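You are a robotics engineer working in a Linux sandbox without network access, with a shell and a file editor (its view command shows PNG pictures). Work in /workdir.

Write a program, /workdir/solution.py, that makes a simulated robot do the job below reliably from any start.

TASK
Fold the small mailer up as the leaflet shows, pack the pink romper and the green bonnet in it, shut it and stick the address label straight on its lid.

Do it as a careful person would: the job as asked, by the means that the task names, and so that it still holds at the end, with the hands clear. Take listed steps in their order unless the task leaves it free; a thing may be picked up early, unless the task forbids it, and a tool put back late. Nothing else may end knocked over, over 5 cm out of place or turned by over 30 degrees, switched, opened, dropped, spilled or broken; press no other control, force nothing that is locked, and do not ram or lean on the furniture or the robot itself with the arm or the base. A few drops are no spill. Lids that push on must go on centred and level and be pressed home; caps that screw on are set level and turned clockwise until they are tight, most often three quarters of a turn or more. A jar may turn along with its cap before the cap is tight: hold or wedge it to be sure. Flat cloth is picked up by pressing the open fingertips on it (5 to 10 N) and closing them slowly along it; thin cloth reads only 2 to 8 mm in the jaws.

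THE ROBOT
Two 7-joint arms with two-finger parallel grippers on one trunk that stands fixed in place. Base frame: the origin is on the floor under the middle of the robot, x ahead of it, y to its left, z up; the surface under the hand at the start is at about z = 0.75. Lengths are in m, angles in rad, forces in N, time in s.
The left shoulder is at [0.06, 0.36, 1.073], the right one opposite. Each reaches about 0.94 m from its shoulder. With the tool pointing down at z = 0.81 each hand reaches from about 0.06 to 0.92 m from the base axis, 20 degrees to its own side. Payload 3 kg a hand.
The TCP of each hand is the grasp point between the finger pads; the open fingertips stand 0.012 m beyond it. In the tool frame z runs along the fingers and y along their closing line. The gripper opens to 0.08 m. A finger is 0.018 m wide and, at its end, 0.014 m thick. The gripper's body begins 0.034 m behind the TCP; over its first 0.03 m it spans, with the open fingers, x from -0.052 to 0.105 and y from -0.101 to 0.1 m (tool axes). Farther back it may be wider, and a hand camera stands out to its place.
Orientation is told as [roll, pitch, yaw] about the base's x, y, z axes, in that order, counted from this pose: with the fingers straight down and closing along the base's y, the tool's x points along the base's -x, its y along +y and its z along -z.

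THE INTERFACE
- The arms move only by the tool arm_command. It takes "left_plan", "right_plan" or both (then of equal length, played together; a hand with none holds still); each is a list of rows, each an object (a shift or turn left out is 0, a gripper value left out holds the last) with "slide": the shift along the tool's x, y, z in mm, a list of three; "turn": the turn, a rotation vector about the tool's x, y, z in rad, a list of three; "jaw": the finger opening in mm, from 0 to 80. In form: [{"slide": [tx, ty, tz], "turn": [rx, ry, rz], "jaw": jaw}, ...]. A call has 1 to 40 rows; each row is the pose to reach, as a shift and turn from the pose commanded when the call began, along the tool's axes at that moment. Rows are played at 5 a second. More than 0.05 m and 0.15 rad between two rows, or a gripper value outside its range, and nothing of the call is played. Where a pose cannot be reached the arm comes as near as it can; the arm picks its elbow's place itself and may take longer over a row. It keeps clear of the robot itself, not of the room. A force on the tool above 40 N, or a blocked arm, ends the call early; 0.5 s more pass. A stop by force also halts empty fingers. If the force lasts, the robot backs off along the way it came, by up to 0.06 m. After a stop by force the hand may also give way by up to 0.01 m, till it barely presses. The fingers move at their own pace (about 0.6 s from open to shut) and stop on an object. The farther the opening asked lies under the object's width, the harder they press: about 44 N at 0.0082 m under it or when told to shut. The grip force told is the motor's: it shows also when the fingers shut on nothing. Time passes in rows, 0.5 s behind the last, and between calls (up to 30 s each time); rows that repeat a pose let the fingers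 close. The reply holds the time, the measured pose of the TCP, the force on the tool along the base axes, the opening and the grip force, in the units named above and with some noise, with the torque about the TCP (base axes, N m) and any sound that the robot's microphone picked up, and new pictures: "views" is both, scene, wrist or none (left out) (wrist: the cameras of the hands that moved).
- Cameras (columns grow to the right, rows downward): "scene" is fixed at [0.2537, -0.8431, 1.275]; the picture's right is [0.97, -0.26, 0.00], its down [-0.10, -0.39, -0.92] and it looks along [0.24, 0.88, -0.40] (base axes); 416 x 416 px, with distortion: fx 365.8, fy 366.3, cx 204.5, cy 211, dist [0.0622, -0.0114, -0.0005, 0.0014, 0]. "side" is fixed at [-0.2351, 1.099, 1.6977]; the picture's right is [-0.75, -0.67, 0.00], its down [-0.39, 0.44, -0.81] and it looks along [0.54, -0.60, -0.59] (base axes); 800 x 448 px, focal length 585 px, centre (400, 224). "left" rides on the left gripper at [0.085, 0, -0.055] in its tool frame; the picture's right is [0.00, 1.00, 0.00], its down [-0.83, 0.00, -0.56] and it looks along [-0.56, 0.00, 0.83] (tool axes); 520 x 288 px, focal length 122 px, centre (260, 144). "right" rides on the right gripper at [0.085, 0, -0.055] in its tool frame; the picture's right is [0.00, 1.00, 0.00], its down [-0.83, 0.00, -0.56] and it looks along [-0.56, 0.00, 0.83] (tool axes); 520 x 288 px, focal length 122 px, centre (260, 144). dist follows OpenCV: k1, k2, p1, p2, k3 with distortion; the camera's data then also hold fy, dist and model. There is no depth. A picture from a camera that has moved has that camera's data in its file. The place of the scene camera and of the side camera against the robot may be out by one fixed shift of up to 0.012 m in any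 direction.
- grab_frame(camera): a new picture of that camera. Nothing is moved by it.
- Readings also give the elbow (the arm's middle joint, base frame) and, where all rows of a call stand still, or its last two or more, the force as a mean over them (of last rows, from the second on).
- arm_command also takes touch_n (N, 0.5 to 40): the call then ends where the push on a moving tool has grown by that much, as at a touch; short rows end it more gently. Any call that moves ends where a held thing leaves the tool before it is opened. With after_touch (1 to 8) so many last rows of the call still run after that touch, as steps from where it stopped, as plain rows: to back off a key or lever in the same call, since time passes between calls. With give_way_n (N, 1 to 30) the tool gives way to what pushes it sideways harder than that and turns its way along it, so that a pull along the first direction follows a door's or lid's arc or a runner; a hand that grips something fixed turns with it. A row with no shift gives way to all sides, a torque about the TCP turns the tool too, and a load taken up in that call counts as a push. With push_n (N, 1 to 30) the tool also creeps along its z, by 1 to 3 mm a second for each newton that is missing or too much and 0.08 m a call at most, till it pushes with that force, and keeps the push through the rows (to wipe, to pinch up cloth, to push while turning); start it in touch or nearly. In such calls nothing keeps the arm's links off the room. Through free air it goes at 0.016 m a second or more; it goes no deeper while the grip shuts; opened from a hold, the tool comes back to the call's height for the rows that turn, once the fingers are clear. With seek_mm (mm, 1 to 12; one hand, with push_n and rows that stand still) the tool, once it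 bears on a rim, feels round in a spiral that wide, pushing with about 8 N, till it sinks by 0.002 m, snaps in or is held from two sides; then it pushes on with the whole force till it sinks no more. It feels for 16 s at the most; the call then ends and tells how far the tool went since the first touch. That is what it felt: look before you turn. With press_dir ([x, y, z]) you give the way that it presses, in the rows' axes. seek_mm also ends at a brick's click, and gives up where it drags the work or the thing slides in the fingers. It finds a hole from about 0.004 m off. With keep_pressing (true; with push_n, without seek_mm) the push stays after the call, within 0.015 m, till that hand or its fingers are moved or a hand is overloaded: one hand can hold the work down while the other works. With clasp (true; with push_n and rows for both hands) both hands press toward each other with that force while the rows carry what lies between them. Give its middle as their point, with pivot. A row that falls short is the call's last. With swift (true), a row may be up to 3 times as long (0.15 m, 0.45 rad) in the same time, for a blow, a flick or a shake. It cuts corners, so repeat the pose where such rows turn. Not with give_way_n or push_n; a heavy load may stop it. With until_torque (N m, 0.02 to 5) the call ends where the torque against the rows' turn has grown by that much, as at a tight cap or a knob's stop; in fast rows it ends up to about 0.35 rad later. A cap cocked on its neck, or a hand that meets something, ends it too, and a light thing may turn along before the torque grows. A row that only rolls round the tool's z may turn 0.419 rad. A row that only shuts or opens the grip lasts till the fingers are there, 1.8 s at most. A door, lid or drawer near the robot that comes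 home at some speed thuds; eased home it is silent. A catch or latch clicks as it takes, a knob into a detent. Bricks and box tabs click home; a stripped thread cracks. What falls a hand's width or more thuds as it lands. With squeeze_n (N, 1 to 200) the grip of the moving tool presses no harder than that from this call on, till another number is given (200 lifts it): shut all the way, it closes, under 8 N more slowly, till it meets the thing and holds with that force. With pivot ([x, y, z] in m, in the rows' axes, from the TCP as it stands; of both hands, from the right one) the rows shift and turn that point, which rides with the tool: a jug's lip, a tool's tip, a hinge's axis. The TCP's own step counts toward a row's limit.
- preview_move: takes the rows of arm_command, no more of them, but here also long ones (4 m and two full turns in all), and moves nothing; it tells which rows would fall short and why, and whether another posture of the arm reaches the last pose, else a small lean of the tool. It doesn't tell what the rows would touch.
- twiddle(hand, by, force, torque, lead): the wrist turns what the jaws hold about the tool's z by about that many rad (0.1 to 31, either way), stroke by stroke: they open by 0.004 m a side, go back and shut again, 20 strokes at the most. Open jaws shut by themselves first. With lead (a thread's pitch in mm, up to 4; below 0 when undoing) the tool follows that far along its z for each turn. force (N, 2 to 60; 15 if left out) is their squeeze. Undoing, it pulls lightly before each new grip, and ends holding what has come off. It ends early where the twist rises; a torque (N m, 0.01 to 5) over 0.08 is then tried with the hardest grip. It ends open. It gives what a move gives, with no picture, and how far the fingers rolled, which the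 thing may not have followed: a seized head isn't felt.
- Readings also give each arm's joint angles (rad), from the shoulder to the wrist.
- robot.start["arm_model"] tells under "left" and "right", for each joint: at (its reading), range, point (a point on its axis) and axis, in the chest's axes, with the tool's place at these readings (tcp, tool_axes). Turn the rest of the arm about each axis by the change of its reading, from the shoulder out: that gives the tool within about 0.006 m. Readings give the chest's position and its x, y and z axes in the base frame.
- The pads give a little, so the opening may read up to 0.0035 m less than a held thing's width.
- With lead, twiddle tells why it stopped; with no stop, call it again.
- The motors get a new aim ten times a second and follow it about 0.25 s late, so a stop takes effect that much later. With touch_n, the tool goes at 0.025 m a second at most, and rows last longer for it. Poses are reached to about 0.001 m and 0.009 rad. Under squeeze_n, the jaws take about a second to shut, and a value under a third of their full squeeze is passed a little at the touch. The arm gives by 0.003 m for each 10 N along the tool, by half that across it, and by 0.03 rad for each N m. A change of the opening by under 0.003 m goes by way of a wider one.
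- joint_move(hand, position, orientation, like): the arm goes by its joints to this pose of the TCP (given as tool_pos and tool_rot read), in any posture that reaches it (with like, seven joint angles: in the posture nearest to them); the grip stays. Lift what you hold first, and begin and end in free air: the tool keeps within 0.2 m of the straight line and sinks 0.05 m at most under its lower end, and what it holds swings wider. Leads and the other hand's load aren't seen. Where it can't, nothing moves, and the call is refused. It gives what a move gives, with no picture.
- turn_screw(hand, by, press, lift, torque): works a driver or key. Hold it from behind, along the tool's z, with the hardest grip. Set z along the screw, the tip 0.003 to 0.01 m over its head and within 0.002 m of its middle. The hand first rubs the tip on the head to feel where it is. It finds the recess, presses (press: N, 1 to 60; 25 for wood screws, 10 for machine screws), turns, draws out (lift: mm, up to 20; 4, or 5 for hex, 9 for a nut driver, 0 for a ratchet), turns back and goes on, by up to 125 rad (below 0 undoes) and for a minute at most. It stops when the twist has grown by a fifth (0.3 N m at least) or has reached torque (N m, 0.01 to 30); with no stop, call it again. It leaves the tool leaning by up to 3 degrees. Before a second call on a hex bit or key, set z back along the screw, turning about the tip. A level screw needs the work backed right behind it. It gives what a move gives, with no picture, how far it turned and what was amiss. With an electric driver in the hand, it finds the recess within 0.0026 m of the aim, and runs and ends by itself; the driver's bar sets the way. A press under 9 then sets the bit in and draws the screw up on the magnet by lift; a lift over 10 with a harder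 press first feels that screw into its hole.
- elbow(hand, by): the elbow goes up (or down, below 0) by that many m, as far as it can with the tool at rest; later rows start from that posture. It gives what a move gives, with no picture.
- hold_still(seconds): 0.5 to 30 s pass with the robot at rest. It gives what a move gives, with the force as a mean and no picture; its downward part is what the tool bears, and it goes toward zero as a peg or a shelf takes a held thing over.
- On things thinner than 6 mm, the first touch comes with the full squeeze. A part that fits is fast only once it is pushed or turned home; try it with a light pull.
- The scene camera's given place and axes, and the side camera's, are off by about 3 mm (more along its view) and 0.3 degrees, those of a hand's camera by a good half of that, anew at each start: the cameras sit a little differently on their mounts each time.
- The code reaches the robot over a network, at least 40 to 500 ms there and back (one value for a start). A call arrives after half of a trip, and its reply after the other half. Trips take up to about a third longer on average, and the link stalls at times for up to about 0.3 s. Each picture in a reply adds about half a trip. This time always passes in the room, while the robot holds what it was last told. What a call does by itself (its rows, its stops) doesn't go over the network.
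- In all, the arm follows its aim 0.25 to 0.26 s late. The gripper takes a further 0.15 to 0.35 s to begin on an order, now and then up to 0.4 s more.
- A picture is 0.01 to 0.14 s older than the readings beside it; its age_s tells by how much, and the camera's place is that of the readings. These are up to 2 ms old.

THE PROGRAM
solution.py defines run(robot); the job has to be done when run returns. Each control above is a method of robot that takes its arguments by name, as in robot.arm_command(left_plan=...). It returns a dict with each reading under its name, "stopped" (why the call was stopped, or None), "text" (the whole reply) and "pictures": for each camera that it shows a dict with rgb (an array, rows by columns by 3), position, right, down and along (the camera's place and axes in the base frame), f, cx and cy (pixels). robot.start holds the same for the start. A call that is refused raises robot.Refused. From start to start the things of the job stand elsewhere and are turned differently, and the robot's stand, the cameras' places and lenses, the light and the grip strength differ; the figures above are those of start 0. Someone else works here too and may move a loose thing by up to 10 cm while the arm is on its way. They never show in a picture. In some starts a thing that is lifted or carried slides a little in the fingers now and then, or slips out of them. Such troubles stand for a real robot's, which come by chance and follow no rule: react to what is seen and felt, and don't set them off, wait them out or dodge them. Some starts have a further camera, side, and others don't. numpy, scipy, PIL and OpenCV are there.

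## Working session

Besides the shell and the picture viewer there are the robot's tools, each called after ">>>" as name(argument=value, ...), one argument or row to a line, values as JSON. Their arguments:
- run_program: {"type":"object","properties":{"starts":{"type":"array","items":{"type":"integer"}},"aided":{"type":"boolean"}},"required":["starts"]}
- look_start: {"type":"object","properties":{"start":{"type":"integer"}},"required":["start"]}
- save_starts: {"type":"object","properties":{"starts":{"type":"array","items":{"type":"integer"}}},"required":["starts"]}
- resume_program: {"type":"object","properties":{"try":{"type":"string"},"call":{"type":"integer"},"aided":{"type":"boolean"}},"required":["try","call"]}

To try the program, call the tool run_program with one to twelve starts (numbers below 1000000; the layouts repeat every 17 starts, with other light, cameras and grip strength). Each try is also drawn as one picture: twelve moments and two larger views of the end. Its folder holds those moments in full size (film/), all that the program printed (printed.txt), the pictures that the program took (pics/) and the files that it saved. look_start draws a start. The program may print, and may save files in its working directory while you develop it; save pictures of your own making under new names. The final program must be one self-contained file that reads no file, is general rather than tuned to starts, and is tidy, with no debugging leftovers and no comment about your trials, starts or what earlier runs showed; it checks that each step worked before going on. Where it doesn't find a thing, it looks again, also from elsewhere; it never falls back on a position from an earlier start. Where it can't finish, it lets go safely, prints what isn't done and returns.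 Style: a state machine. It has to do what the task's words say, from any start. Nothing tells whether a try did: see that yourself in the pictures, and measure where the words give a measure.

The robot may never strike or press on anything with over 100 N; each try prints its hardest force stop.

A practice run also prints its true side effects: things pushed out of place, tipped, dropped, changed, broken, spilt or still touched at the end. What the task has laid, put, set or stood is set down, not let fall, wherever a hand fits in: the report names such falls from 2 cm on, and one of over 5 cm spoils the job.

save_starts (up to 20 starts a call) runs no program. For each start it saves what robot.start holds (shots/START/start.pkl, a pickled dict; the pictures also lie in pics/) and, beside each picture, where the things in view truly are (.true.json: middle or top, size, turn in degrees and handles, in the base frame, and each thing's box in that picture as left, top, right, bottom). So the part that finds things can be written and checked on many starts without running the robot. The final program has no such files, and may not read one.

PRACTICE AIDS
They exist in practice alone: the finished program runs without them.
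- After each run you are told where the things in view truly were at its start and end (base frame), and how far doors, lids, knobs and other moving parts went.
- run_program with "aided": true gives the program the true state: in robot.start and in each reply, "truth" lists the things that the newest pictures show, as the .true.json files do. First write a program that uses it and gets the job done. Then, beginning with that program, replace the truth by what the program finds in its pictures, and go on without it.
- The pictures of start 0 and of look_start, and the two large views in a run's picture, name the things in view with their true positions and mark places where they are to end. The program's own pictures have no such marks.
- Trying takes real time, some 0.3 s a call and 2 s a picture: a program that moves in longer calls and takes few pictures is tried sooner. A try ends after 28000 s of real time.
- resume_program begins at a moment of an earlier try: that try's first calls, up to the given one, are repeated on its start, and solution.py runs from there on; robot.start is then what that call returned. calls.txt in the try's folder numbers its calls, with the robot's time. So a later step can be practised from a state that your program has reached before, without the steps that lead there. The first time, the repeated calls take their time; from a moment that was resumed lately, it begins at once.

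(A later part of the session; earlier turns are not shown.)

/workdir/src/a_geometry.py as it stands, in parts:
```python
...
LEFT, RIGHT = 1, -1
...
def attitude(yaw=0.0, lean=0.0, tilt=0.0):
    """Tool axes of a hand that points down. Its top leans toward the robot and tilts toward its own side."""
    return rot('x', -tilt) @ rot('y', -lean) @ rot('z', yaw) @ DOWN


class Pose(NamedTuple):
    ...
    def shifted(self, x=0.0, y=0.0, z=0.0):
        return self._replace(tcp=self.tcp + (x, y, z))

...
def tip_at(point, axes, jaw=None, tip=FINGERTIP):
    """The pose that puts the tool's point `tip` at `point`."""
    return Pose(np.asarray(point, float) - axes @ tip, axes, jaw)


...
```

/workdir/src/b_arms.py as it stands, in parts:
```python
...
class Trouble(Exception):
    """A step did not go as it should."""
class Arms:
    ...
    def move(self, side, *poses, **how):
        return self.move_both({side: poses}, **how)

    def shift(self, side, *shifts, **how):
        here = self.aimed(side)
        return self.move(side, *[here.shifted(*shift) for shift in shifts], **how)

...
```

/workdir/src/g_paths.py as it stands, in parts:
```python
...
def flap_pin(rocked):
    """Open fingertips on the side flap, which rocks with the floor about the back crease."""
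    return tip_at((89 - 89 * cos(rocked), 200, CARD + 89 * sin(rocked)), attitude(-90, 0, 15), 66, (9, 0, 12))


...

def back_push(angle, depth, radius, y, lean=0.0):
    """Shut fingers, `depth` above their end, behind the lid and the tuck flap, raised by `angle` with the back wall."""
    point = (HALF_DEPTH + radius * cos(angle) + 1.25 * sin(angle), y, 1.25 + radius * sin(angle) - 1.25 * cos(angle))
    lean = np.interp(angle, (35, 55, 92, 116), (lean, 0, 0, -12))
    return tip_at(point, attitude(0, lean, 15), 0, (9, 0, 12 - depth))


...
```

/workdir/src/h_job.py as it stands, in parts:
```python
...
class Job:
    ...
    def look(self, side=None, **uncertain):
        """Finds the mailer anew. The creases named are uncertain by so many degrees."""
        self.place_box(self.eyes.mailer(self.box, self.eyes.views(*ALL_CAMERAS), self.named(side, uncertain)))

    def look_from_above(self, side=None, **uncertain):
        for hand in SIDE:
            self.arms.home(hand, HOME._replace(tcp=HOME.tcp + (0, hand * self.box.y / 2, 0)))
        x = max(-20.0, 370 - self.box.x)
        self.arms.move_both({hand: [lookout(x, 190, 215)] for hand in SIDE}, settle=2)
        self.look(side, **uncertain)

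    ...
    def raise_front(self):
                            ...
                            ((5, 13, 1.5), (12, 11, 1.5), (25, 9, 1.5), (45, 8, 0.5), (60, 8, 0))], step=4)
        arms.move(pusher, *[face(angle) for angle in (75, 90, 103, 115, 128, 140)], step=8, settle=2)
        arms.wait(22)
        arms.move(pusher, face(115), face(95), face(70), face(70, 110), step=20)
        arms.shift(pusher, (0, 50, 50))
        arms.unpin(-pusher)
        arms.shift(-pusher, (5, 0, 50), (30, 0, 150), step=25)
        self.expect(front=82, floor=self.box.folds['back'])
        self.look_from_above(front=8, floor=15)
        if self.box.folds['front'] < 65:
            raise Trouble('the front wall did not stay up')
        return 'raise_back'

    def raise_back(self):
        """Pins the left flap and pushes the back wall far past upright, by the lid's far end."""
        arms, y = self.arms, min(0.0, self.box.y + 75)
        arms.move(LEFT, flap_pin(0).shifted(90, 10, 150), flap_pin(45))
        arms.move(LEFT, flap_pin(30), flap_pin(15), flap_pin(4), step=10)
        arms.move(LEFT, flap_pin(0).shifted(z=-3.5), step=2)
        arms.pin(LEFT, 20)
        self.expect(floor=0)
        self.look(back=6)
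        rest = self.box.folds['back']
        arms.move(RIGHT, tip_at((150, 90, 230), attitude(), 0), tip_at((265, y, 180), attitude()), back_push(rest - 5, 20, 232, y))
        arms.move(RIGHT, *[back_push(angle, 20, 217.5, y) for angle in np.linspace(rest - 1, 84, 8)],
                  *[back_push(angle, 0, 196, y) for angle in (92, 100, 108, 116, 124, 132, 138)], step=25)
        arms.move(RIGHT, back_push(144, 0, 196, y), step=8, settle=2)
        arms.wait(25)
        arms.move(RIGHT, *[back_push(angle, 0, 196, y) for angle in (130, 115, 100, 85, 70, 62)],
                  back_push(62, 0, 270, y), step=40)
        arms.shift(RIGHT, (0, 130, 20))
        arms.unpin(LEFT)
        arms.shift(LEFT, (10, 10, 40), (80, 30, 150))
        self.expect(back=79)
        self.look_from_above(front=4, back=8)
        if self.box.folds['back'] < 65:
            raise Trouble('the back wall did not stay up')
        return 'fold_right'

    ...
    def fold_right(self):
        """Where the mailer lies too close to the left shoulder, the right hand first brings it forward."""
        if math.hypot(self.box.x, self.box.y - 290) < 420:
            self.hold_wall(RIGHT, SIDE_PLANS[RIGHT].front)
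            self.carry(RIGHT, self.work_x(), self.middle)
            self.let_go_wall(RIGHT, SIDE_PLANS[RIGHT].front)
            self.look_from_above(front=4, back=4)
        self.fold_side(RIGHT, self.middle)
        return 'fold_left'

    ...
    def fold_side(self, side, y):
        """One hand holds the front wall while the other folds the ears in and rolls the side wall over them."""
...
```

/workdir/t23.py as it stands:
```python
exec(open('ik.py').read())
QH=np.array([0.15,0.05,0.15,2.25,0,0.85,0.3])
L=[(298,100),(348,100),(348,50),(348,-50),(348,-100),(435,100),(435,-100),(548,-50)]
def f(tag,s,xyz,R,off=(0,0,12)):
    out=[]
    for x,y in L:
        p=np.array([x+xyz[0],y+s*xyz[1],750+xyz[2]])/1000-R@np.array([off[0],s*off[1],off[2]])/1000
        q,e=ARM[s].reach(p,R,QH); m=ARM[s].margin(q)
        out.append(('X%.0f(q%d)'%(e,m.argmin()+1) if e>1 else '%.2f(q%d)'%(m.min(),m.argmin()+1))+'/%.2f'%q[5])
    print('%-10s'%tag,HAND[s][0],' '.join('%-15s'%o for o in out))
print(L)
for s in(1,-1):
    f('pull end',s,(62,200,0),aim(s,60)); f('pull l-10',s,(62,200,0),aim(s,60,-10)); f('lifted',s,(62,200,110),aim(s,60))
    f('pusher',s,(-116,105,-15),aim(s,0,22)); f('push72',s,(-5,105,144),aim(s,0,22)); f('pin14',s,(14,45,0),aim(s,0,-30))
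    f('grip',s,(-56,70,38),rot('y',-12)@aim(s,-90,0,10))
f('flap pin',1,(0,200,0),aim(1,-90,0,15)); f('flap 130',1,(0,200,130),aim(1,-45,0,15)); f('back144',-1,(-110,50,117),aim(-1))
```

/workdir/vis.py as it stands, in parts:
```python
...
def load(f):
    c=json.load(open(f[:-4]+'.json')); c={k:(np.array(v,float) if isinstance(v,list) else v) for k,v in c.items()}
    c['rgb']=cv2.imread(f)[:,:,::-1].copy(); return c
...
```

```bash
cd /workdir; grep -v LOOK runs/062_start5/trace.txt | sed -n '/== fold_right/,$p' | sed -E 's/ (lbe|lfe|rbe|rfe|li|lo|lt)-?1\b//g; s/box\(.*//; s/\.[0-9]( |\))/\1/g' | cut -c1-170 | head -125
```

```text
== fold_right call 79 t=162 wall 328
80 t164 fold_side:1182  R(1 -230 261)F(-0 0 0)w0  [lbe-1 tu2 
81 t168 hold_wall:991  L(-61 77 76)F(1 -1 -1)w36  [ba79 fr82 tu2 
82 t169 hold_wall:992  L(-55 70 37)F(-0 1 -0)w36  [ba79 fr82 
83 t170 hold_wall:993  L(-55 71 37)F(1 1 1)w2  [ba79 fr80 
84 t171 hold_wall:994  L(-56 70 37)F(0 1 0)w2  [ba78 fr78 
85 t172 carry:1007  L(-56 71 40)F(-0 0 0)w2  [ba77 fr76 
86 t173 carry:1009  L(-56 70 39)F(-0 0 -0)w2  [ba77 fr76 tu2 
87 t175 carry:1010  L(-56 70 36)F(-1 -1 5)w2  [ba77 fr78 tu1 
88 t176 fold_side:1185  l(-55 70 37)F(-0 -1 6)w2 R(-19 -198 198)F(-0 0 0)w0  [ba76 fr78 
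92 t178 fold_side:1187 joint_move l(-55 70 36)F(0 -2 6)w2 r(-34 -119 258)F(-0 -0 1)w0  [ba76 fr78 tu1 
93 t181 fold_ears:1209  l(-55 70 36)F(-2 -1 6)w2 R(-80 -150 25)F(0 1 0)w0  [ba76 fr78 
94 t185 fold_ears:1210  l(-55 71 36)F(-1 3 7)w2 R(-25 -100 35)F(1 -0 0)w0  [fr78 rfe137 
95 t203 fold_ears:1211 hold_still l(-55 71 36)F(-1 2 6)w2.8
96 t206 fold_ears:1212  l(-55 71 36)F(-0 2 7)w2 R(-16 -168 136)F(-0 1 0)w0  [ba76 fr78 rfe81 
97 t210 fold_ears:1214  l(-55 71 36)F(-2 1 7)w2 R(84 -141 34)F(-0 -1 0)w0  [fr78 rfe81 
98 t214 fold_ears:1215  l(-55 71 36)F(-1 1 5)w2 R(32 -111 39)F(0 -1 -0)w0  [ba85 fr79 rbe87 rfe81 
99 t220 fold_ears:1216 hold_still l(-55 71 36)F(0 0 6)w2.8
100 t222 fold_ears:1217  l(-55 71 36)F(-2 2 6)w2 R(12 -191 138)F(0 -0 0)w0  [ba79 fr78 rbe50 
101 t226 fold_ears:1218  l(-55 71 36)F(-1 -1 6)w2 R(32 -189 35)F(1 -0 0)w79  [fr78 rbe50 rfe81 
102 t230 fold_ears:1219  l(-55 71 36)F(-1 0 7)w2 R(20 -130 33)F(-1 -2 1)w79  [fr78 rbe136 rfe81 
103 t248 fold_ears:1220 hold_still l(-55 71 36)F(-0 -0 6)w2  [fr78 rbe130 rfe81 
104 t251 fold_ears:1221  l(-55 71 36)F(-0 -1 7)w2 R(-13 -199 132)F(-0 -0 -0)w80  [ba70 fr78 rfe81 
108 t255 raise_flap:1234  L(-55 85 76)F(0 -0 0)w2 R(0 -251 163)F(-0 1 0)w0  [ba70 fr69 li2 lo3 lt3 
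109 t256 raise_flap:1235  R(1 -252 73)F(0 0 1)w0  [ba70 fr69 li3 lo3 lt3 
110 t258 raise_flap:1236  R(0 -214 74)F(-0 -1 0)w0  [ba70 fr68 lo3 lt4 rbe76 rfe81 ro1 
111 t260 raise_flap:1237  L(-54 70 36)F(-0 -0 4)w2 R(-1 -188 74)F(-1 -1 -1)w0  [fr78 rbe76 rfe81 ri7 ro40 rt8 
115 t266 raise_flap:1243  l(-55 71 36)F(-0 -1 6)w2 R(-13 -119 120)F(-0 -1 -1)w0  [fr78 rbe87 rfe88 ri6 ro84 rt7 
116 t268 fold_side:1190  L(-48 70 37)F(-0 0 6)w2  [fr90 rbe87 rfe89 ri5 ro85 rt6 
117 t270 fold_side:1191  l(-48 70 37)F(-0 -1 7)w2 R(-11 -169 120)F(-1 -2 2)w70  [fr90 rbe85 rfe88 ri5 ro79 rt5 
118 t273 fold_side:1192  l(-47 70 37)F(1 -0 6)w2 R(-12 -111 106)F(-1 -1 1)w70  [fr90 rbe90 rfe90 ri12 ro90 rt36 
119 t274 let_go_wall:1001  L(-48 71 39)F(-0 0 1)w29 r(-12 -111 106)F(0 0 2)w70  [fr88 rbe90 rfe90 ri12 ro90 rt36 
120 t276 let_go_wall:1002  L(-63 91 150)F(0 0 -1)w29  [ba70 fr85 rbe90 rfe90 ri11 ro90 rt36 
121 t279 hold_back_upright:1250  L(115 60 186)F(-0 0 0)w79  [ba70 fr84 rbe90 rfe90 ri9 ro90 rt34 tu1 
122 t280 hold_back_upright:1251  L(116 59 187)F(-0 -0 -0)w2  [ba70 fr84 rbe90 rfe90 ri9 ro90 rt34 tu1 
123 t283 hold_back_upright:1254  L(41 59 198)F(1 -1 3)w2 r(-12 -111 106)F(-2 -0 2)w70  [ba90 fr83 li2 rbe90 rfe90 ri10 ro90 rt34 
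124 t285 latch:1260  l(41 60 198)F(-0 1 3)w2 R(-12 -87 70)F(-0 -1 0)w70  [ba90 fr83 li2 rbe90 rfe90 ri11 ro90 rt78 
125 t286 latch:1262  l(41 59 198)F(-0 -0 3)w2 R(-12 -81 56)F(0 1 2)w60  [ba90 fr83 li2 rbe90 rfe90 ri15 ro90 rt92 
126 t288 latch:1262  l(41 59 198)F(0 -1 3)w2 R(-12 -80 39)F(-1 -0 1)w54  [ba90 fr83 li2 rbe90 rfe90 ri36 ro90 rt92 
127 t289 latch:1262  l(41 59 198)F(-0 -1 4)w2 R(-13 -82 25)F(-0 1 1)w47  [ba90 fr83 li2 rbe90 rfe90 ri52 ro90 rt92 
128 t291 latch:1263  l(41 59 198)F(0 -2 4)w2 R(-13 -91 25)F(0 1 0)w28  [ba90 fr83 li2 rbe89 rfe89 ri70 ro89 rt92 
129 t293 latch:1264  l(41 56 199)F(-1 -7 4)w2 R(-12 -98 28)F(-1 5 4)w9  [ba91 fr83 rbe90 rfe90 ri110 ro90 rt70 
130 t294 latch:1265  l(41 56 199)F(1 -6 4)w2 R(-11 -98 27)F(-0 5 4)w9  [ba91 fr83 rbe90 rfe90 ri108 ro90 rt72 
131 t297 latch:1266  l(40 56 198)F(-0 -8 3)w2 R(-11 -97 22)F(-3 4 16)w9 | heard: click  [ba91 fr83 rbe89 rfe89 ri98 ro90 rt83 
132 t298 latch:1267  l(40 56 198)F(-0 -7 3)w2 R(-11 -97 22)F(1 3 8)w30  [ba91 fr83 rbe89 rfe89 ri96 ro90 rt84 
133 t300 latch:1268  l(41 59 198)F(-0 -1 3)w2 R(-32 -161 150)F(1 -0 1)w30  [ba91 rbe89 rfe89 ri96 ro90 rt84 
134 t302 fold_side:1198  L(41 60 197)F(0 0 0)w60  [ba91 rbe89 rfe89 ri96 ro90 rt84 
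135 t303 fold_side:1199  L(-19 140 243)F(0 -0 0)w60  [ba91 fr83 rbe89 rfe89 ri96 ro90 rt84 
136 t306 look_from_above:983 joint_move l(-34 271 258)F(-1 -1 0)w60.2
137 t307 look_from_above:983 joint_move r(-38 -169 257)F(-0 -0 -0)w30  [lfe-1 rbe89 rfe89 ri96 ro90 rt84 
138 t309 look_from_above:985  L(-20 189 217)F(-0 -1 -0)w0 R(-19 -189 216)F(0 -0 0)w0  [lbe-1 rbe89 rfe89 ri96 ro90 rt84 
== fold_left call 141 t=309 wall 735
142 t311 fold_side:1182  L(0 227 260)F(-1 0 -1)w0  [lbe-1 rbe89 rfe89 ri96 ro90 rt84 
143 t315 hold_wall:991  R(-59 -78 79)F(0 -0 -0)w36  [ba91 fr83 rbe89 rfe89 ri96 ro90 rt84 
144 t316 hold_wall:992  R(-53 -68 39)F(0 0 0)w36  [ba91 fr83 rbe89 rfe89 ri96 ro90 rt84 
145 t317 hold_wall:993  R(-53 -68 39)F(0 -1 -1)w2  [ba91 fr83 rbe89 rfe89 ri96 ro90 rt84 
146 t318 hold_wall:994  R(-52 -69 39)F(0 -0 0)w2  [ba91 fr83 rbe89 rfe89 ri96 ro90 rt84 
147 t319 carry:1007  R(-52 -69 41)F(-1 -0 -0)w2  [ba91 fr83 rbe89 rfe89 ri96 ro90 rt84 
148 t320 carry:1009  R(-53 -69 41)F(-0 0 -2)w2  [ba91 fr83 rbe89 rfe89 ri96 ro90 rt84 
149 t321 carry:1010  R(-52 -69 39)F(1 -1 8)w2  [ba91 fr83 rbe89 rfe89 ri96 ro90 rt84 
150 t323 fold_side:1185  L(-20 199 199)F(-1 -1 -0)w0 r(-52 -68 39)F(1 -1 9)w2  [ba91 fr83 rbe89 rfe89 ri96 ro90 rt84 
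154 t325 fold_side:1187 joint_move l(-35 323 258)F(-1 -0 -0)w0 r(-51 -65 39)F(-1 -1 9)w2  [ba91 fr83 rbe89 rfe89 ri96 ro90 rt84 
155 t328 fold_ears:1209  L(-75 151 25)F(-1 0 0)w0 r(-51 -65 39)F(-1 1 8)w2  [ba91 fr83 rbe89 rfe89 ri96 ro90 rt84 
156 t333 fold_ears:1210  L(-23 99 33)F(0 1 0)w0 r(-51 -66 38)F(0 -3 6)w2  [fr83 lfe143 rbe89 rfe89 ri96 ro90 rt84 
157 t352 fold_ears:1211 hold_still r(-51 -65 39)F(-1 -0 7)w2  [fr83 lfe141 rbe89 rfe89 ri96 ro90 rt84 
158 t354 fold_ears:1212  L(-12 168 133)F(0 1 -1)w0 r(-51 -65 39)F(-1 1 8)w2  [ba91 fr83 lfe83 rbe89 rfe89 ri96 ro90 rt84 
159 t358 fold_ears:1214  L(83 143 35)F(1 -1 0)w0 r(-51 -65 39)F(-1 1 8)w2  [fr83 rbe89 rfe89 ri96 ro90 rt84 
160 t362 fold_ears:1215  L(28 111 37)F(0 1 -0)w0 r(-51 -66 39)F(-2 -1 9)w2  [fr83 lbe88 lfe83 rbe89 rfe89 ri96 ro90 rt84 
161 t368 fold_ears:1216 hold_still r(-51 -66 38)F(-1 -1 8)w2  [fr83 lbe88 lfe83 rbe89 rfe89 ri96 ro90 rt84 
162 t370 fold_ears:1217  L(9 192 138)F(1 -0 -1)w0 r(-51 -65 38)F(0 0 8)w2  [ba91 fr83 rbe89 rfe89 ri96 ro90 rt84 
163 t375 fold_ears:1218  L(31 190 34)F(0 -1 1)w80 r(-51 -66 38)F(-1 1 9)w2  [fr83 lbe50 rbe89 rfe89 ri96 ro90 rt84 
164 t378 fold_ears:1219  L(14 129 30)F(-0 1 -0)w79 r(-50 -66 38)F(0 0 9)w2  [fr82 lbe142 lfe83 rfe89 ri96 ro90 rt84 
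165 t397 fold_ears:1220 hold_still r(-50 -66 38)F(-1 -2 9)w2  [fr82 lbe140 lfe83 rfe89 ri96 ro90 rt84 
166 t399 fold_ears:1221  L(-19 200 129)F(0 -0 1)w79 r(-51 -65 38)F(0 0 7)w2  [ba91 fr82 rbe89 rfe89 ri96 ro90 rt84 
170 t403 raise_flap:1234  L(-0 251 163)F(0 -1 1)w0 R(-52 -85 49)F(0 1 3)w2  [ba91 fr83 rbe89 rfe89 ri96 ro90 rt84 
171 t404 raise_flap:1235  L(-0 251 74)F(1 1 -0)w0 r(-52 -85 49)F(-1 2 4)w2  [ba91 fr83 rbe89 rfe89 ri96 ro90 rt84 
172 t406 raise_flap:1236  L(-0 205 73)F(-0 -0 0)w0 r(-52 -85 49)F(-1 1 5)w2  [ba91 fr83 rbe89 rfe89 ri96 ro90 rt84 
173 t408 raise_flap:1237  L(-1 189 73)F(-1 -0 -1)w0 R(-52 -69 39)F(-1 1 9)w2  [fr83 lfe83 li6 lo39 lt7 rbe89 rfe89 ri96 ro90 rt84 
177 t414 raise_flap:1243  L(-14 119 120)F(-0 0 1)w0 r(-53 -66 38)F(-0 -0 7)w2  [fr82 lfe88 li6 lo84 lt6 rbe89 rfe89 ri96 ro90 rt84 
178 t416 fold_side:1190  l(-13 119 120)F(-2 1 3)w0 R(-47 -69 39)F(1 1 5)w2  [fr89 lfe89 li6 lo83 lt6 rbe89 rfe89 ri96 ro90 rt83 
179 t419 fold_side:1191  L(-12 170 121)F(0 1 0)w69 r(-47 -69 39)F(-1 0 8)w2  [ba87 fr89 li4 lo77 lt5 rbe89 rfe89 ri96 ro90 rt83 
180 t421 fold_side:1192  L(-11 113 106)F(1 2 1)w69 r(-47 -69 39)F(0 1 6)w2  [fr89 lfe90 li12 lo90 lt32 rbe89 rfe89 ri96 ro90 rt83 
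181 t424 latch:1260  L(-13 86 69)F(-1 1 1)w69 r(-47 -70 39)F(-1 -2 10)w2  [fr89 lbe90 lfe90 li10 lo90 lt80 rfe89 ri96 ro90 rt83 
182 t426 latch:1262  L(-13 82 55)F(-1 -1 2)w60 r(-47 -69 39)F(2 0 6)w2  [fr89 lbe89 lfe89 li12 lo88 lt97 rbe89 rfe89 ri96 ro90 rt83 
183 t428 latch:1262  L(-12 80 40)F(-1 -1 1)w54 r(-48 -69 39)F(1 0 7)w2  [fr89 lbe89 lfe89 li26 lo88 lt98 rbe89 rfe89 ri96 ro90 rt83 
184 t429 latch:1262  L(-12 83 27)F(0 -0 1)w47 r(-48 -69 39)F(-2 -0 10)w2  [fr89 lbe89 lfe89 li42 lo89 lt98 rbe89 rfe89 ri96 ro90 rt83 
185 t431 latch:1263  L(-13 91 26)F(1 -2 -0)w28 r(-48 -69 39)F(-1 -0 9)w2  [fr90 lbe90 lfe90 li59 lo90 lt99 rbe89 rfe89 ri96 ro90 rt83 
186 t433 latch:1264  L(-11 99 29)F(-0 -3 2)w9 r(-47 -67 39)F(0 3 6)w2  [fr89 lbe90 lfe90 li110 lo90 lt71 rbe89 rfe89 ri96 ro90 rt83 
187 t434 latch:1265  L(-11 98 29)F(0 -3 5)w9 r(-47 -68 39)F(2 5 5)w2  [fr89 lbe90 lfe90 li109 lo90 lt71 rbe89 rfe89 ri96 ro90 rt83 
188 t436 latch:1266  L(-11 98 22)F(-2 0 15)w9 r(-47 -68 38)F(0 3 7)w2 | heard: click  [fr89 lbe89 lfe89 li96 lo90 lt84 rbe89 rfe89 ri96 ro90 rt83 
189 t438 latch:1267  L(-11 98 22)F(-1 -1 7)w30 r(-47 -68 38)F(1 3 6)w2  [fr89 lbe89 lfe89 li95 lo90 lt85 rbe89 rfe89 ri96 ro90 rt83 
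190 t440 latch:1268  L(-33 161 147)F(0 0 -0)w30 r(-47 -68 39)F(-1 1 7)w2  [ba87 fr89 lt85 rbe89 rfe89 ri96 ro90 rt83 
191 t442 let_go_wall:1001  R(-49 -69 39)F(0 -1 0)w29  [ba87 fr89 lt85 rbe89 rfe89 ri96 ro90 rt83 
192 t443 let_go_wall:1002  R(-65 -89 150)F(1 1 -0)w29  [lfe89 li95 lo90 lt85 rfe89 ri96 ro90 rt83 
193 t444 look_from_above:983 joint_move l(-34 273 258)F(0 1 0)w30  [ba87 fr89 lt85 rbe89 rfe89 ri96 ro90 rt83 
194 t448 look_from_above:983 joint_move r(-37 -167 258)F(-0 0 0)w29  [fr89 lt85 rbe89 rfe89 ri96 ro90 rt83 
195 t449 look_from_above:985  L(-21 188 215)F(0 -1 0)w0 R(-19 -189 214)F(0 0 0)w0  [lfe89 li95 lo90 lt85 rfe89 ri96 ro90 rt83 
== pack_romper call 198 t=449 wall 1117
199 t452 seek_garment:1304  L(630 229 260)F(-0 0 -0)w0  [fr89 rbe89 rfe89 ri96 ro90 rt83 
   GARMENT pink got [584. 242. -85.] true ([0.591, 0.241, 0.758], -84.0, 0)
201 t0 pick_garment:1315 preview_move every row is in reach
202 t457 pick_garment:1320  L(1 49 38)F(-0 -0 0)w77  [rbe89 rfe89 ri96 ro90 rt83 
   GARMENT pink got [590. 244. -86.] true ([0.591, 0.241, 0.758], -84.0, 0)
204 t458 pick_garment:1324  L(2 48 19)F(-1 0 0)w77.7
205 t460 pick_garment:1325  L(1 48 8)F(-0 0 1)w77 STOP stopped in row 6 (left hand): the force on the tool changed by as much as was asked; the commanded pose now lies on
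206 t464 pick_garment:1327  L(1 48 4)F(-1 -1 9)w4.5
207 t465 pick_garment:1328  L(1 48 40)F(0 1 0)w4.4
208 t466 pick_garment:1330  L(1 47 170)F(-1 1 -1)w4.4
209 t470 pack:1288  L(-8 14 171)F(0 -0 -1)w2  [ba87 fr89 lfe89 li95 lo90 lt85 rt83 
210 t473 pack:1291  L(-5 36 26)F(0 -1 -2)w2  [ba87 fr89 lbe89 lfe89 li95 lo90 lt85 rfe89 ri96 
211 t475 pack:1292  L(-5 36 26)F(-0 -1 -0)w43.7
212 t477 pack:1293  L(-29 41 177)F(1 0 1)w43  [fr89 lbe89 lfe89 li95 lo90 lt85 rt83 
213 t479 pack:1294  L(-11 40 212)F(0 -0 -1)w0.2
Traceback (most recent call last):
  File "solution.py", line 1669, in run
    try: job.run(R['state']) if R else job.run()
                                       ~~~~~~~^^
  File "solution.py", line 1508, in run
    state = getattr(self, state)()
  File "solution.py", line 1662, in state
    try: return f()
                ~^^
  File "solution.py", line 1274, in pack_romper
    self.pack('pink', 30)
    ~~~~~~~~~^^^^^^^^^^^^
```

```bash
cd /workdir && python3 - <<'EOF'
p='src/h_job.py'; s=open(p).read()
def rep(a,b):
    global s
    assert s.count(a)==1,(s.count(a),a); s=s.replace(a,b)
rep('''        self.look_from_above(front=8, floor=15)
        if self.box.folds['front'] < 65:
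            raise Trouble('the front wall did not stay up')
        return 'raise_back'
''','''        self.look_from_above(floor=15)
        return 'push_in'

    def push_in(self):
        """Pushes the blank back from the table's edge, to where both arms have room."""
        arms, pusher = self.arms, self.pusher()
        way = min(500.0, self.eyes.table_edge.x + 280) - self.box.x
        if way > 10:
            arms.move(pusher, front_nudge(-75, 150), front_nudge(-75, 60), front_nudge(-68, 34))
            arms.move(pusher, front_nudge(way - 38, 34), step=10, settle=1)
            arms.shift(pusher, (-15, 0, 10), (-25, 30, 140))
            self.box.x += way
            self.look_from_above(floor=15)
        return 'raise_back'
''')
rep("flap_pin(0).shifted(z=-3.5), step=2)","flap_pin(0).shifted(z=-2), step=2)")
rep('''        self.look(back=6)
        rest = self.box.folds['back']
        arms.move(RIGHT, tip_at((150, 90, 230), attitude(), 0), tip_at((265, y, 180), attitude()), back_push(rest - 5, 20, 232, y))
        arms.move(RIGHT, *[back_push(angle, 20, 217.5, y) for angle in np.linspace(rest - 1, 84, 8)],
''','''        self.look(front=6, back=6)
        if self.box.folds['front'] < 65:
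            raise Trouble('the front wall did not stay up')
        rest, lean = self.box.folds['back'], 8 if self.box.x > 520 else 0
        arms.move(RIGHT, tip_at((150, 90, 230), attitude(), 0), back_push(rest + 14, 0, 250, y, lean),
                  back_push(rest - 4, 20, 228, y, lean))
        arms.move(RIGHT, *[back_push(angle, 20, 217.5, y, lean) for angle in np.linspace(rest - 1, 84, 8)],
''')
a=s.index('        """Where the mailer lies too close'); b=s.index("        self.fold_side(RIGHT, self.middle)")
s=s[:a]+s[b:]
open(p,'w').write(s)
p='src/g_paths.py'; s=open(p).read()
rep('''def back_push(''','''def front_nudge(x, z):
    """The open fingers' far faces at `x`: they push straight, one on either side of the middle."""
    return tip_at((x, 0, z), attitude(), 80, (-9, 0, 12))


def back_push(''')
open(p,'w').write(s)
EOF
cat > t26.py <<'EOF'
exec(open('t23.py').read().split('print(L)')[0])
print(L)
for s in (1,-1):
    f('nudge',s,(-84,0,34),aim(s)); f('nudge hi',s,(-84,0,150),aim(s))
EOF
python3 t26.py
python3 - <<'EOF'
import json
S=json.load(open('/workdir/runs/062_start9/states.json'))[-1]
print(S)
L=open('/workdir/runs/041_start9/calls.txt').read().split('\n'); print(L[217:222])
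S.update(state='pack_romper',call=220,t=float(L[219].split()[1]),jaws=[80,80])
f={k:0.0 for k in S['box'][3]}; f.update(front=89,back=87)
for w in('left','right'): f.update({w+' outer':90,w+' top':86,w+' inner':92,w+' front ear':90,w+' back ear':90})
S['box']=[552,-35.7,1.1,f]
json.dump([S],open('/workdir/runs/041_start9/states.json','w'))
EOF
python3 build.py resume=041_start9:pack_romper && python3 mock.py 9
```

```text
[(298, 100), (348, 100), (348, 50), (348, -50), (348, -100), (435, 100), (435, -100), (548, -50)]
nudge      l 0.05(q4)/0.07   0.13(q4)/0.11   0.25(q4)/0.18   0.52(q4)/0.31   0.67(q4)/0.38   0.31(q4)/0.20   0.82(q4)/0.45   0.93(q4)/0.50  
nudge hi   l 0.06(q4)/0.72   0.12(q4)/0.60   0.23(q4)/0.58   0.50(q4)/0.60   0.66(q4)/0.65   0.29(q4)/0.57   0.80(q4)/0.69   0.92(q4)/0.73  
nudge      r 0.61(q4)/0.36   0.67(q4)/0.38   0.52(q4)/0.31   0.25(q4)/0.18   0.13(q4)/0.11   0.82(q4)/0.45   0.31(q4)/0.20   0.69(q4)/0.39  
nudge hi   r 0.59(q4)/0.63   0.66(q4)/0.65   0.50(q4)/0.60   0.23(q4)/0.58   0.12(q4)/0.60   0.80(q4)/0.69   0.29(q4)/0.57   0.68(q4)/0.65  
{'box': [452.5281996297355, -48.320782900170855, -0.8065100590523117, {'floor': 28, 'front': 81.7, 'back': 32.02968097951997, 'lid': 0.0, 'tuck': 0.0, 'left front ear': 0.0, 'left back ear': 0.0, 'left wing': 0.0, 'left outer': 0.0, 'left top': 0.0, 'left inner': 0.0, 'right front ear': 0.0, 'right back ear': 0.0, 'right wing': 0.0, 'right outer': 0.0, 'right top': 0.0, 'right inner': 0.0}], 'mounts': {'left': [0.507119670146403, -1.3082236830375482, 2.9198704284779446, -0.02878718645913152, -0.030467600901016204, -0.10859096493134307], 'right': [-0.047472381940271105, -1.761326851258871, 3.2371446104249633, -0.09097234423411225, 0.05834910642671483, -0.02227352045607922], 'scene': [1.9629826118891227,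 5.7894134257288, -6.857788413744379, -0.008950729915963847, 0.13108688477825595, 0.041778276182155225]}, 'edge': [351.5322335627779, -48.44645006734356, -0.11165760479022706, {}], 'jaws': [0.0, 0.0], 'keep': {'middle': -48.44645006734356}, 'state': 'raise_back', 'call': 58, 't': 113.5, 'at': [0.4362, 0.1408, 0.9759, 0.4345, -0.2387, 0.9767]}
['218 444.4 s grab_frame', '219 444.8 s grab_frame', '220 445.1 s grab_frame', '']
041_start9 pack_romper call 220 t 445.1
END rub_label t=827 wall=4
```

```bash
cd /workdir && python3 build.py resume=041_start9:pack_romper stop=fold_right
```

```text
041_start9 pack_romper call 220 t 445.1
```

>>> run_program(
  starts=[3,1,0],
  aided=true,
)

```text
start 3: the program ran to its end; ended at 199 s after 88 calls; force stops 0; side effects: none; picture: runs/064_start3/film.png
truly, at the start (base frame, m): small mailer middle [0.397, -0.1, 0.751], turned -90.0 degrees; pink romper middle [0.43, 0.205, 0.758], turned 0.0 degrees; small mailer inside top [0.401, -0.1, 0.753], turned -90.0 degrees; green bonnet middle [0.431, 0.336, 0.759], turned -73.0 degrees; address label middle [0.355, -0.489, 0.825], turned -83.0 degrees; small mailer right lid wing middle [0.557, -0.216, 0.751], turned to 0.0 degrees (shut 90.0, open 0.0); small mailer right back ear middle [0.476, -0.221, 0.751], turned to 0.0 degrees (shut 90.0, open 0.0); bagged navy top middle [0.667, 0.327, 0.782], turned -88.0 degrees; small mailer right wall top middle [0.397, -0.272, 0.751], turned to -0.0 degrees (shut 90.0, open 0.0); small mailer right inner wall middle [0.397, -0.307, 0.751], turned to -0.0 degrees (shut 90.0, open 0.0); small mailer right outer wall middle [0.397, -0.236, 0.751], turned to -0.0 degrees (shut 90.0, open 0.0); small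 mailer left inner wall middle [0.397, 0.107, 0.751], turned to -0.0 degrees (shut 90.0, open 0.0); small mailer left back ear middle [0.476, 0.021, 0.751], turned to 0.0 degrees (shut 90.0, open 0.0); small mailer left lid wing middle [0.557, 0.016, 0.751], turned to 0.0 degrees (shut 90.0, open 0.0); small mailer left wall top middle [0.397, 0.072, 0.751], turned to -0.0 degrees (shut 90.0, open 0.0); small mailer lid middle [0.557, -0.1, 0.751], turned to -0.0 degrees (shut 90.0, open 0.0)
truly, at the end (base frame, m): small mailer middle [0.525, -0.101, 0.751], turned -91.0 degrees; pink romper middle [0.43, 0.205, 0.758], turned 0.0 degrees; small mailer inside top [0.529, -0.101, 0.753], turned -91.0 degrees; green bonnet middle [0.431, 0.336, 0.759], turned -73.0 degrees; address label middle [0.355, -0.489, 0.825], turned -83.0 degrees; small mailer right lid wing middle [0.592, -0.217, 0.861], turned to 0.3 degrees (shut 90.0, open 0.0); small mailer left lid wing middle [0.594, 0.014, 0.861], turned to 0.1 degrees (shut 90.0, open 0.0); small mailer left front ear middle [0.473, 0.021, 0.782], turned to -1.0 degrees (shut 90.0, open 0.0); small mailer right front ear middle [0.471, -0.221, 0.782], turned to -0.9 degrees (shut 90.0, open 0.0); small mailer tuck flap middle [0.605, -0.101, 0.937], turned to 1.5 degrees (shut 90.0, open 0.0); small mailer left back ear middle [0.581, 0.02, 0.782], turned to -1.2 degrees (shut 90.0, open 0.0); small mailer right back ear middle [0.579, -0.222, 0.782], turned to -1.2 degrees (shut 90.0, open 0.0); small mailer left wall top middle [0.527, 0.071, 0.752], turned to -0.5 degrees (shut 90.0, open 0.0); small mailer left inner wall middle [0.527, 0.106, 0.752], turned to 0.4 degrees (shut 90.0, open 0.0); small mailer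 right inner wall middle [0.523, -0.307, 0.752], turned to 0.0 degrees (shut 90.0, open 0.0); small mailer right wall top middle [0.524, -0.272, 0.752], turned to -0.0 degrees (shut 90.0, open 0.0)
truly, parts that move: small mailer right lid wing turns from 90 (shut) to 0 (open) degrees: 0 at the start, 0 to 0.3 on the way, 0.3 at the end; small mailer right back ear turns from 90 (shut) to 0 (open) degrees: 0 at the start, -1.2 to 0.3 on the way, -1.2 at the end; small mailer right wall top turns from 90 (shut) to 0 (open) degrees: -0 at the start, -0 to -0 on the way, -0 at the end; small mailer right inner wall turns from 90 (shut) to 0 (open) degrees: -0 at the start, -0 to -0 on the way, 0 at the end; small mailer right outer wall turns from 90 (shut) to 0 (open) degrees: -0 at the start, -0 to 0.5 on the way, 0 at the end; small mailer left inner wall turns from 90 (shut) to 0 (open) degrees: -0 at the start, -0 to 0.6 on the way, 0.4 at the end; small mailer left back ear turns from 90 (shut) to 0 (open) degrees: 0 at the start, -3.2 to 0.1 on the way, -1.2 at the end; small mailer left lid wing turns from 90 (shut) to 0 (open) degrees: 0 at the start, 0 to 0.1 on the way, 0.1 at the end
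END fold_right t=198 wall=366

start 1: the program ran to its end; ended at 174 s after 79 calls; force stops 0; side effects: none; picture: runs/064_start1/film.png
truly, at the start (base frame, m): small mailer middle [0.597, -0.05, 0.751], turned -90.0 degrees; pink romper middle [0.627, 0.27, 0.758], turned -7.0 degrees; small mailer inside top [0.601, -0.05, 0.753], turned -90.0 degrees; green bonnet middle [0.606, 0.399, 0.759], turned 82.0 degrees; address label middle [0.585, -0.407, 0.825], turned -111.0 degrees; small mailer right inner wall middle [0.597, -0.257, 0.751], turned to -0.0 degrees (shut 90.0, open 0.0); small mailer right wall top middle [0.597, -0.222, 0.751], turned to -0.0 degrees (shut 90.0, open 0.0); small mailer right outer wall middle [0.597, -0.186, 0.751], turned to -0.0 degrees (shut 90.0, open 0.0); small mailer right back ear middle [0.676, -0.171, 0.751], turned to 0.0 degrees (shut 90.0, open 0.0); label feeder middle [0.625, -0.422, 0.787], turned -111.0 degrees; small mailer right lid wing middle [0.757, -0.166, 0.751], turned to 0.0 degrees (shut 90.0, open 0.0); small mailer right front ear middle [0.518, -0.171, 0.751], turned to -0.0 degrees (shut 90.0, open 0.0); small mailer left inner wall middle [0.597, 0.157, 0.751], turned to -0.0 degrees (shut 90.0, open 0.0); small mailer back wall middle [0.678, -0.05, 0.751], turned to -0.0 degrees (shut 90.0, open 0.0); small mailer left wall top middle [0.597, 0.122, 0.751], turned to -0.0 degrees (shut 90.0, open 0.0); small mailer lid middle [0.757, -0.05, 0.751], turned to -0.0 degrees (shut 90.0, open 0.0)
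truly, at the end (base frame, m): small mailer middle [0.548, -0.05, 0.751], turned -91.0 degrees; pink romper middle [0.627, 0.27, 0.758], turned -7.0 degrees; small mailer inside top [0.552, -0.05, 0.753], turned -91.0 degrees; green bonnet middle [0.606, 0.399, 0.759], turned 82.0 degrees; address label middle [0.585, -0.407, 0.825], turned -111.0 degrees; small mailer left lid wing middle [0.618, 0.065, 0.861], turned to 0.1 degrees (shut 90.0, open 0.0); small mailer right lid wing middle [0.614, -0.166, 0.861], turned to 0.3 degrees (shut 90.0, open 0.0); small mailer left front ear middle [0.496, 0.072, 0.782], turned to -1.0 degrees (shut 90.0, open 0.0); small mailer right front ear middle [0.493, -0.17, 0.782], turned to -0.9 degrees (shut 90.0, open 0.0); small mailer tuck flap middle [0.627, -0.051, 0.937], turned to 1.5 degrees (shut 90.0, open 0.0); small mailer left back ear middle [0.604, 0.071, 0.782], turned to -1.2 degrees (shut 90.0, open 0.0); small mailer right back ear middle [0.601, -0.172, 0.782], turned to -1.2 degrees (shut 90.0, open 0.0); small mailer left wall top middle [0.55, 0.122, 0.752], turned to -0.6 degrees (shut 90.0, open 0.0); small mailer left inner wall middle [0.551, 0.157, 0.752], turned to 0.5 degrees (shut 90.0, open 0.0); small mailer right inner wall middle [0.545, -0.256, 0.752], turned to 0.0 degrees (shut 90.0, open 0.0); small mailer right wall top middle [0.545, -0.222, 0.752], turned to -0.0 degrees (shut 90.0, open 0.0)
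truly, parts that move: small mailer right inner wall turns from 90 (shut) to 0 (open) degrees: -0 at the start, -0 to -0 on the way, 0 at the end; small mailer right wall top turns from 90 (shut) to 0 (open) degrees: -0 at the start, -0 to -0 on the way, -0 at the end; small mailer right outer wall turns from 90 (shut) to 0 (open) degrees: -0 at the start, -0 to 0.4 on the way, 0 at the end; small mailer right back ear turns from 90 (shut) to 0 (open) degrees: 0 at the start, -1.2 to 0.3 on the way, -1.2 at the end; small mailer right lid wing turns from 90 (shut) to 0 (open) degrees: 0 at the start, 0 to 0.3 on the way, 0.3 at the end; small mailer right front ear turns from 90 (shut) to 0 (open) degrees: -0 at the start, -5.1 to -0 on the way, -0.9 at the end; small mailer left inner wall turns from 90 (shut) to 0 (open) degrees: -0 at the start, -0 to 0.7 on the way, 0.5 at the end; small mailer back wall turns from 90 (shut) to 0 (open) degrees: -0 at the start, -0 to 132.8 on the way, 79.4 at the end
END fold_right t=173 wall=324

start 0: the program ran to its end; ended at 66 s after 47 calls; force stops 0; side effects: order box is still touched; picture: runs/064_start0/film.png
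truly, at the start (base frame, m): small mailer middle [0.341, 0.1, 0.751], turned -88.0 degrees; pink romper middle [0.355, 0.414, 0.758], turned -3.0 degrees; small mailer inside top [0.345, 0.101, 0.753], turned -88.0 degrees; green bonnet middle [0.319, 0.537, 0.759], turned 48.0 degrees; address label middle [0.291, -0.298, 0.825], turned -80.0 degrees; bagged navy top middle [0.617, 0.527, 0.782], turned -88.0 degrees; small mailer tuck flap middle [0.577, 0.109, 0.751], turned to -0.0 degrees (shut 90.0, open 0.0); front flap middle [0.879, 0.165, 0.877], turned to 0.0 degrees (shut 0.0, open 90.0); small mailer right lid wing middle [0.505, -0.01, 0.751], turned to 0.0 degrees (shut 90.0, open 0.0); mailer leaflet middle [0.99, 0.108, 1.05], turned -90.0 degrees; small mailer lid middle [0.501, 0.106, 0.751], turned to -0.0 degrees (shut 90.0, open 0.0); bagged checked shirt middle [0.672, 0.541, 0.763], turned -89.0 degrees; front flap middle [0.873, 0.166, 0.793], turned to 0.0 degrees (shut 0.0, open 90.0); small mailer left inner wall middle [0.333, 0.307, 0.751], turned to -0.0 degrees (shut 90.0, open 0.0); small mailer right back ear middle [0.424, -0.018, 0.751], turned to 0.0 degrees (shut 90.0, open 0.0); small mailer left wall top middle [0.335, 0.272, 0.751], turned to -0.0 degrees (shut 90.0, open 0.0)
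truly, at the end (base frame, m): small mailer middle [0.298, 0.101, 0.751], turned -90.0 degrees; pink romper middle [0.355, 0.414, 0.758], turned -3.0 degrees; small mailer inside top [0.302, 0.101, 0.753], turned -90.0 degrees; green bonnet middle [0.319, 0.537, 0.759], turned 48.0 degrees; address label middle [0.291, -0.298, 0.825], turned -80.0 degrees; small mailer right front ear middle [0.218, -0.02, 0.752], turned to -0.0 degrees (shut 90.0, open 0.0); small mailer back wall middle [0.375, 0.101, 0.767], turned to 28.4 degrees (shut 90.0, open 0.0); small mailer left outer wall middle [0.298, 0.237, 0.752], turned to 0.3 degrees (shut 90.0, open 0.0); small mailer left back ear middle [0.374, 0.222, 0.766], turned to 0.3 degrees (shut 90.0, open 0.0); small mailer front wall middle [0.217, 0.101, 0.752], turned to 1.3 degrees (shut 90.0, open 0.0); small mailer left front ear middle [0.219, 0.222, 0.752], turned to 0.0 degrees (shut 90.0, open 0.0); small mailer left wall top middle [0.298, 0.273, 0.752], turned to -0.0 degrees (shut 90.0, open 0.0); small mailer right outer wall middle [0.298, -0.035, 0.752], turned to 0.1 degrees (shut 90.0, open 0.0); small mailer right wall top middle [0.298, -0.071, 0.752], turned to -0.0 degrees (shut 90.0, open 0.0); small mailer lid middle [0.445, 0.101, 0.805], turned to 0.6 degrees (shut 90.0, open 0.0); small mailer left lid wing middle [0.445, 0.216, 0.805], turned to 0.3 degrees (shut 90.0, open 0.0)
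truly, parts that move: small mailer tuck flap turns from 90 (shut) to 0 (open) degrees: -0 at the start, -0 to -0 on the way, -0 at the end; front flap turns from 0 (shut) to 90 (open) degrees: 0 at the start, 0 to 0 on the way, 0 at the end; small mailer right lid wing turns from 90 (shut) to 0 (open) degrees: 0 at the start, 0 to 0 on the way, 0 at the end; small mailer lid turns from 90 (shut) to 0 (open) degrees: -0 at the start, -0 to 1.5 on the way, 0.6 at the end; front flap turns from 0 (shut) to 90 (open) degrees: 0 at the start, 0 to 0 on the way, 0 at the end; small mailer left inner wall turns from 90 (shut) to 0 (open) degrees: -0 at the start, -0 to -0 on the way, 0 at the end; small mailer right back ear turns from 90 (shut) to 0 (open) degrees: 0 at the start, 0 to 0 on the way, 0 at the end; small mailer left wall top turns from 90 (shut) to 0 (open) degrees: -0 at the start, -0 to -0 on the way, -0 at the end
TROUBLE raise_front 44 a hand could not reach its place
END raise_front t=65 wall=126
```

>>> resume_program(
  try="041_start9",
  call=220,
  aided=true,
)

```text
start 9: the program ran to its end; ended at 689 s after 106 calls; force stops 0; side effects: order box lid is still touched; order box flap is still touched; picture: runs/065_start9/film.png
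truly, at the start (base frame, m): small mailer middle [0.488, -0.049, 0.751], turned -91.0 degrees; pink romper middle [0.526, 0.274, 0.758], turned 7.0 degrees; small mailer inside top [0.492, -0.049, 0.753], turned -91.0 degrees; green bonnet middle [0.495, 0.393, 0.759], turned 9.0 degrees; address label middle [0.458, -0.452, 0.825], turned -81.0 degrees; small mailer left inner wall middle [0.492, 0.158, 0.751], turned to -0.0 degrees (shut 90.0, open 0.0); small mailer left wall top middle [0.491, 0.123, 0.751], turned to -0.0 degrees (shut 90.0, open 0.0); small mailer left outer wall middle [0.49, 0.087, 0.751], turned to -0.0 degrees (shut 90.0, open 0.0); small mailer left back ear middle [0.57, 0.071, 0.751], turned to 0.0 degrees (shut 90.0, open 0.0); small mailer right back ear middle [0.565, -0.171, 0.751], turned to 0.0 degrees (shut 90.0, open 0.0); small mailer right lid wing middle [0.646, -0.167, 0.751], turned to 0.0 degrees (shut 90.0, open 0.0); small mailer left front ear middle [0.411, 0.074, 0.751], turned to -0.0 degrees (shut 90.0, open 0.0); small mailer right wall top middle [0.485, -0.221, 0.751], turned to -0.0 degrees (shut 90.0, open 0.0); small mailer right inner wall middle [0.484, -0.256, 0.751], turned to -0.0 degrees (shut 90.0, open 0.0); small mailer right outer wall middle [0.485, -0.185, 0.751], turned to -0.0 degrees (shut 90.0, open 0.0); small mailer left lid wing middle [0.65, 0.064, 0.751], turned to 0.0 degrees (shut 90.0, open 0.0)
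truly, at the end (base frame, m): small mailer middle [0.52, -0.04, 0.751], turned -88.0 degrees; pink romper middle [0.523, -0.044, 0.761]; small mailer inside top [0.524, -0.039, 0.753], turned -88.0 degrees; green bonnet middle [0.516, -0.031, 0.772]; address label middle [0.458, -0.452, 0.825], turned -81.0 degrees; small mailer lid middle [0.533, -0.039, 0.85], turned to 44.0 degrees (shut 90.0, open 0.0); small mailer tuck flap middle [0.508, -0.04, 0.854], turned to 150.6 degrees (shut 90.0, open 0.0); small mailer back wall middle [0.567, -0.038, 0.784], turned to 91.2 degrees (shut 90.0, open 0.0); small mailer front wall middle [0.47, -0.041, 0.784], turned to 88.7 degrees (shut 90.0, open 0.0); small mailer left lid wing middle [0.514, 0.052, 0.832], turned to 91.9 degrees (shut 90.0, open 0.0); small mailer right lid wing middle [0.521, -0.131, 0.832], turned to 91.5 degrees (shut 90.0, open 0.0); small mailer left wall top middle [0.516, 0.061, 0.817], turned to 87.4 degrees (shut 90.0, open 0.0); small mailer right wall top middle [0.523, -0.14, 0.817], turned to 82.8 degrees (shut 90.0, open 0.0); small mailer left inner wall middle [0.516, 0.057, 0.785], turned to 92.0 degrees (shut 90.0, open 0.0); small mailer right inner wall middle [0.523, -0.136, 0.786], turned to 96.5 degrees (shut 90.0, open 0.0); small mailer left outer wall middle [0.516, 0.064, 0.784], turned to 89.6 degrees (shut 90.0, open 0.0)
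truly, parts that move: small mailer left inner wall turns from 90 (shut) to 0 (open) degrees: -0 at the start, -0 to 111 on the way, 92 at the end; small mailer left wall top turns from 90 (shut) to 0 (open) degrees: -0 at the start, -0.6 to 99.1 on the way, 87.4 at the end; small mailer left outer wall turns from 90 (shut) to 0 (open) degrees: -0 at the start, -0 to 90.4 on the way, 89.6 at the end; small mailer left back ear turns from 90 (shut) to 0 (open) degrees: 0 at the start, -2.7 to 140.4 on the way, 89.4 at the end; small mailer right back ear turns from 90 (shut) to 0 (open) degrees: 0 at the start, -1.2 to 138.9 on the way, 89.4 at the end; small mailer right lid wing turns from 90 (shut) to 0 (open) degrees: 0 at the start, 0 to 162.9 on the way, 91.5 at the end; small mailer left front ear turns from 90 (shut) to 0 (open) degrees: -0 at the start, -3.3 to 142.4 on the way, 89.4 at the end; small mailer right wall top turns from 90 (shut) to 0 (open) degrees: -0 at the start, -0.1 to 92.2 on the way, 82.8 at the end
TROUBLE shut 322 a move was refused: row 1 steps farther than a row can; nothing moved
END shut t=688 wall=508
```

```bash
cd /workdir && ls -lt --time-style=full-iso runs | head -6
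```

```text
total 380
drwxr-xr-x 4 agent agent 4096 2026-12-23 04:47:47.970850983 +0000 065_start9
drwxr-xr-x 4 agent agent 4096 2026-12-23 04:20:16.698925140 +0000 064_start3
drwxr-xr-x 4 agent agent 4096 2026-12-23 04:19:26.262927405 +0000 064_start1
drwxr-xr-x 4 agent agent 4096 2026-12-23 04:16:28.538935386 +0000 064_start0
drwxr-xr-x 4 agent agent 4096 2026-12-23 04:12:40.834945612 +0000 041_start9
```

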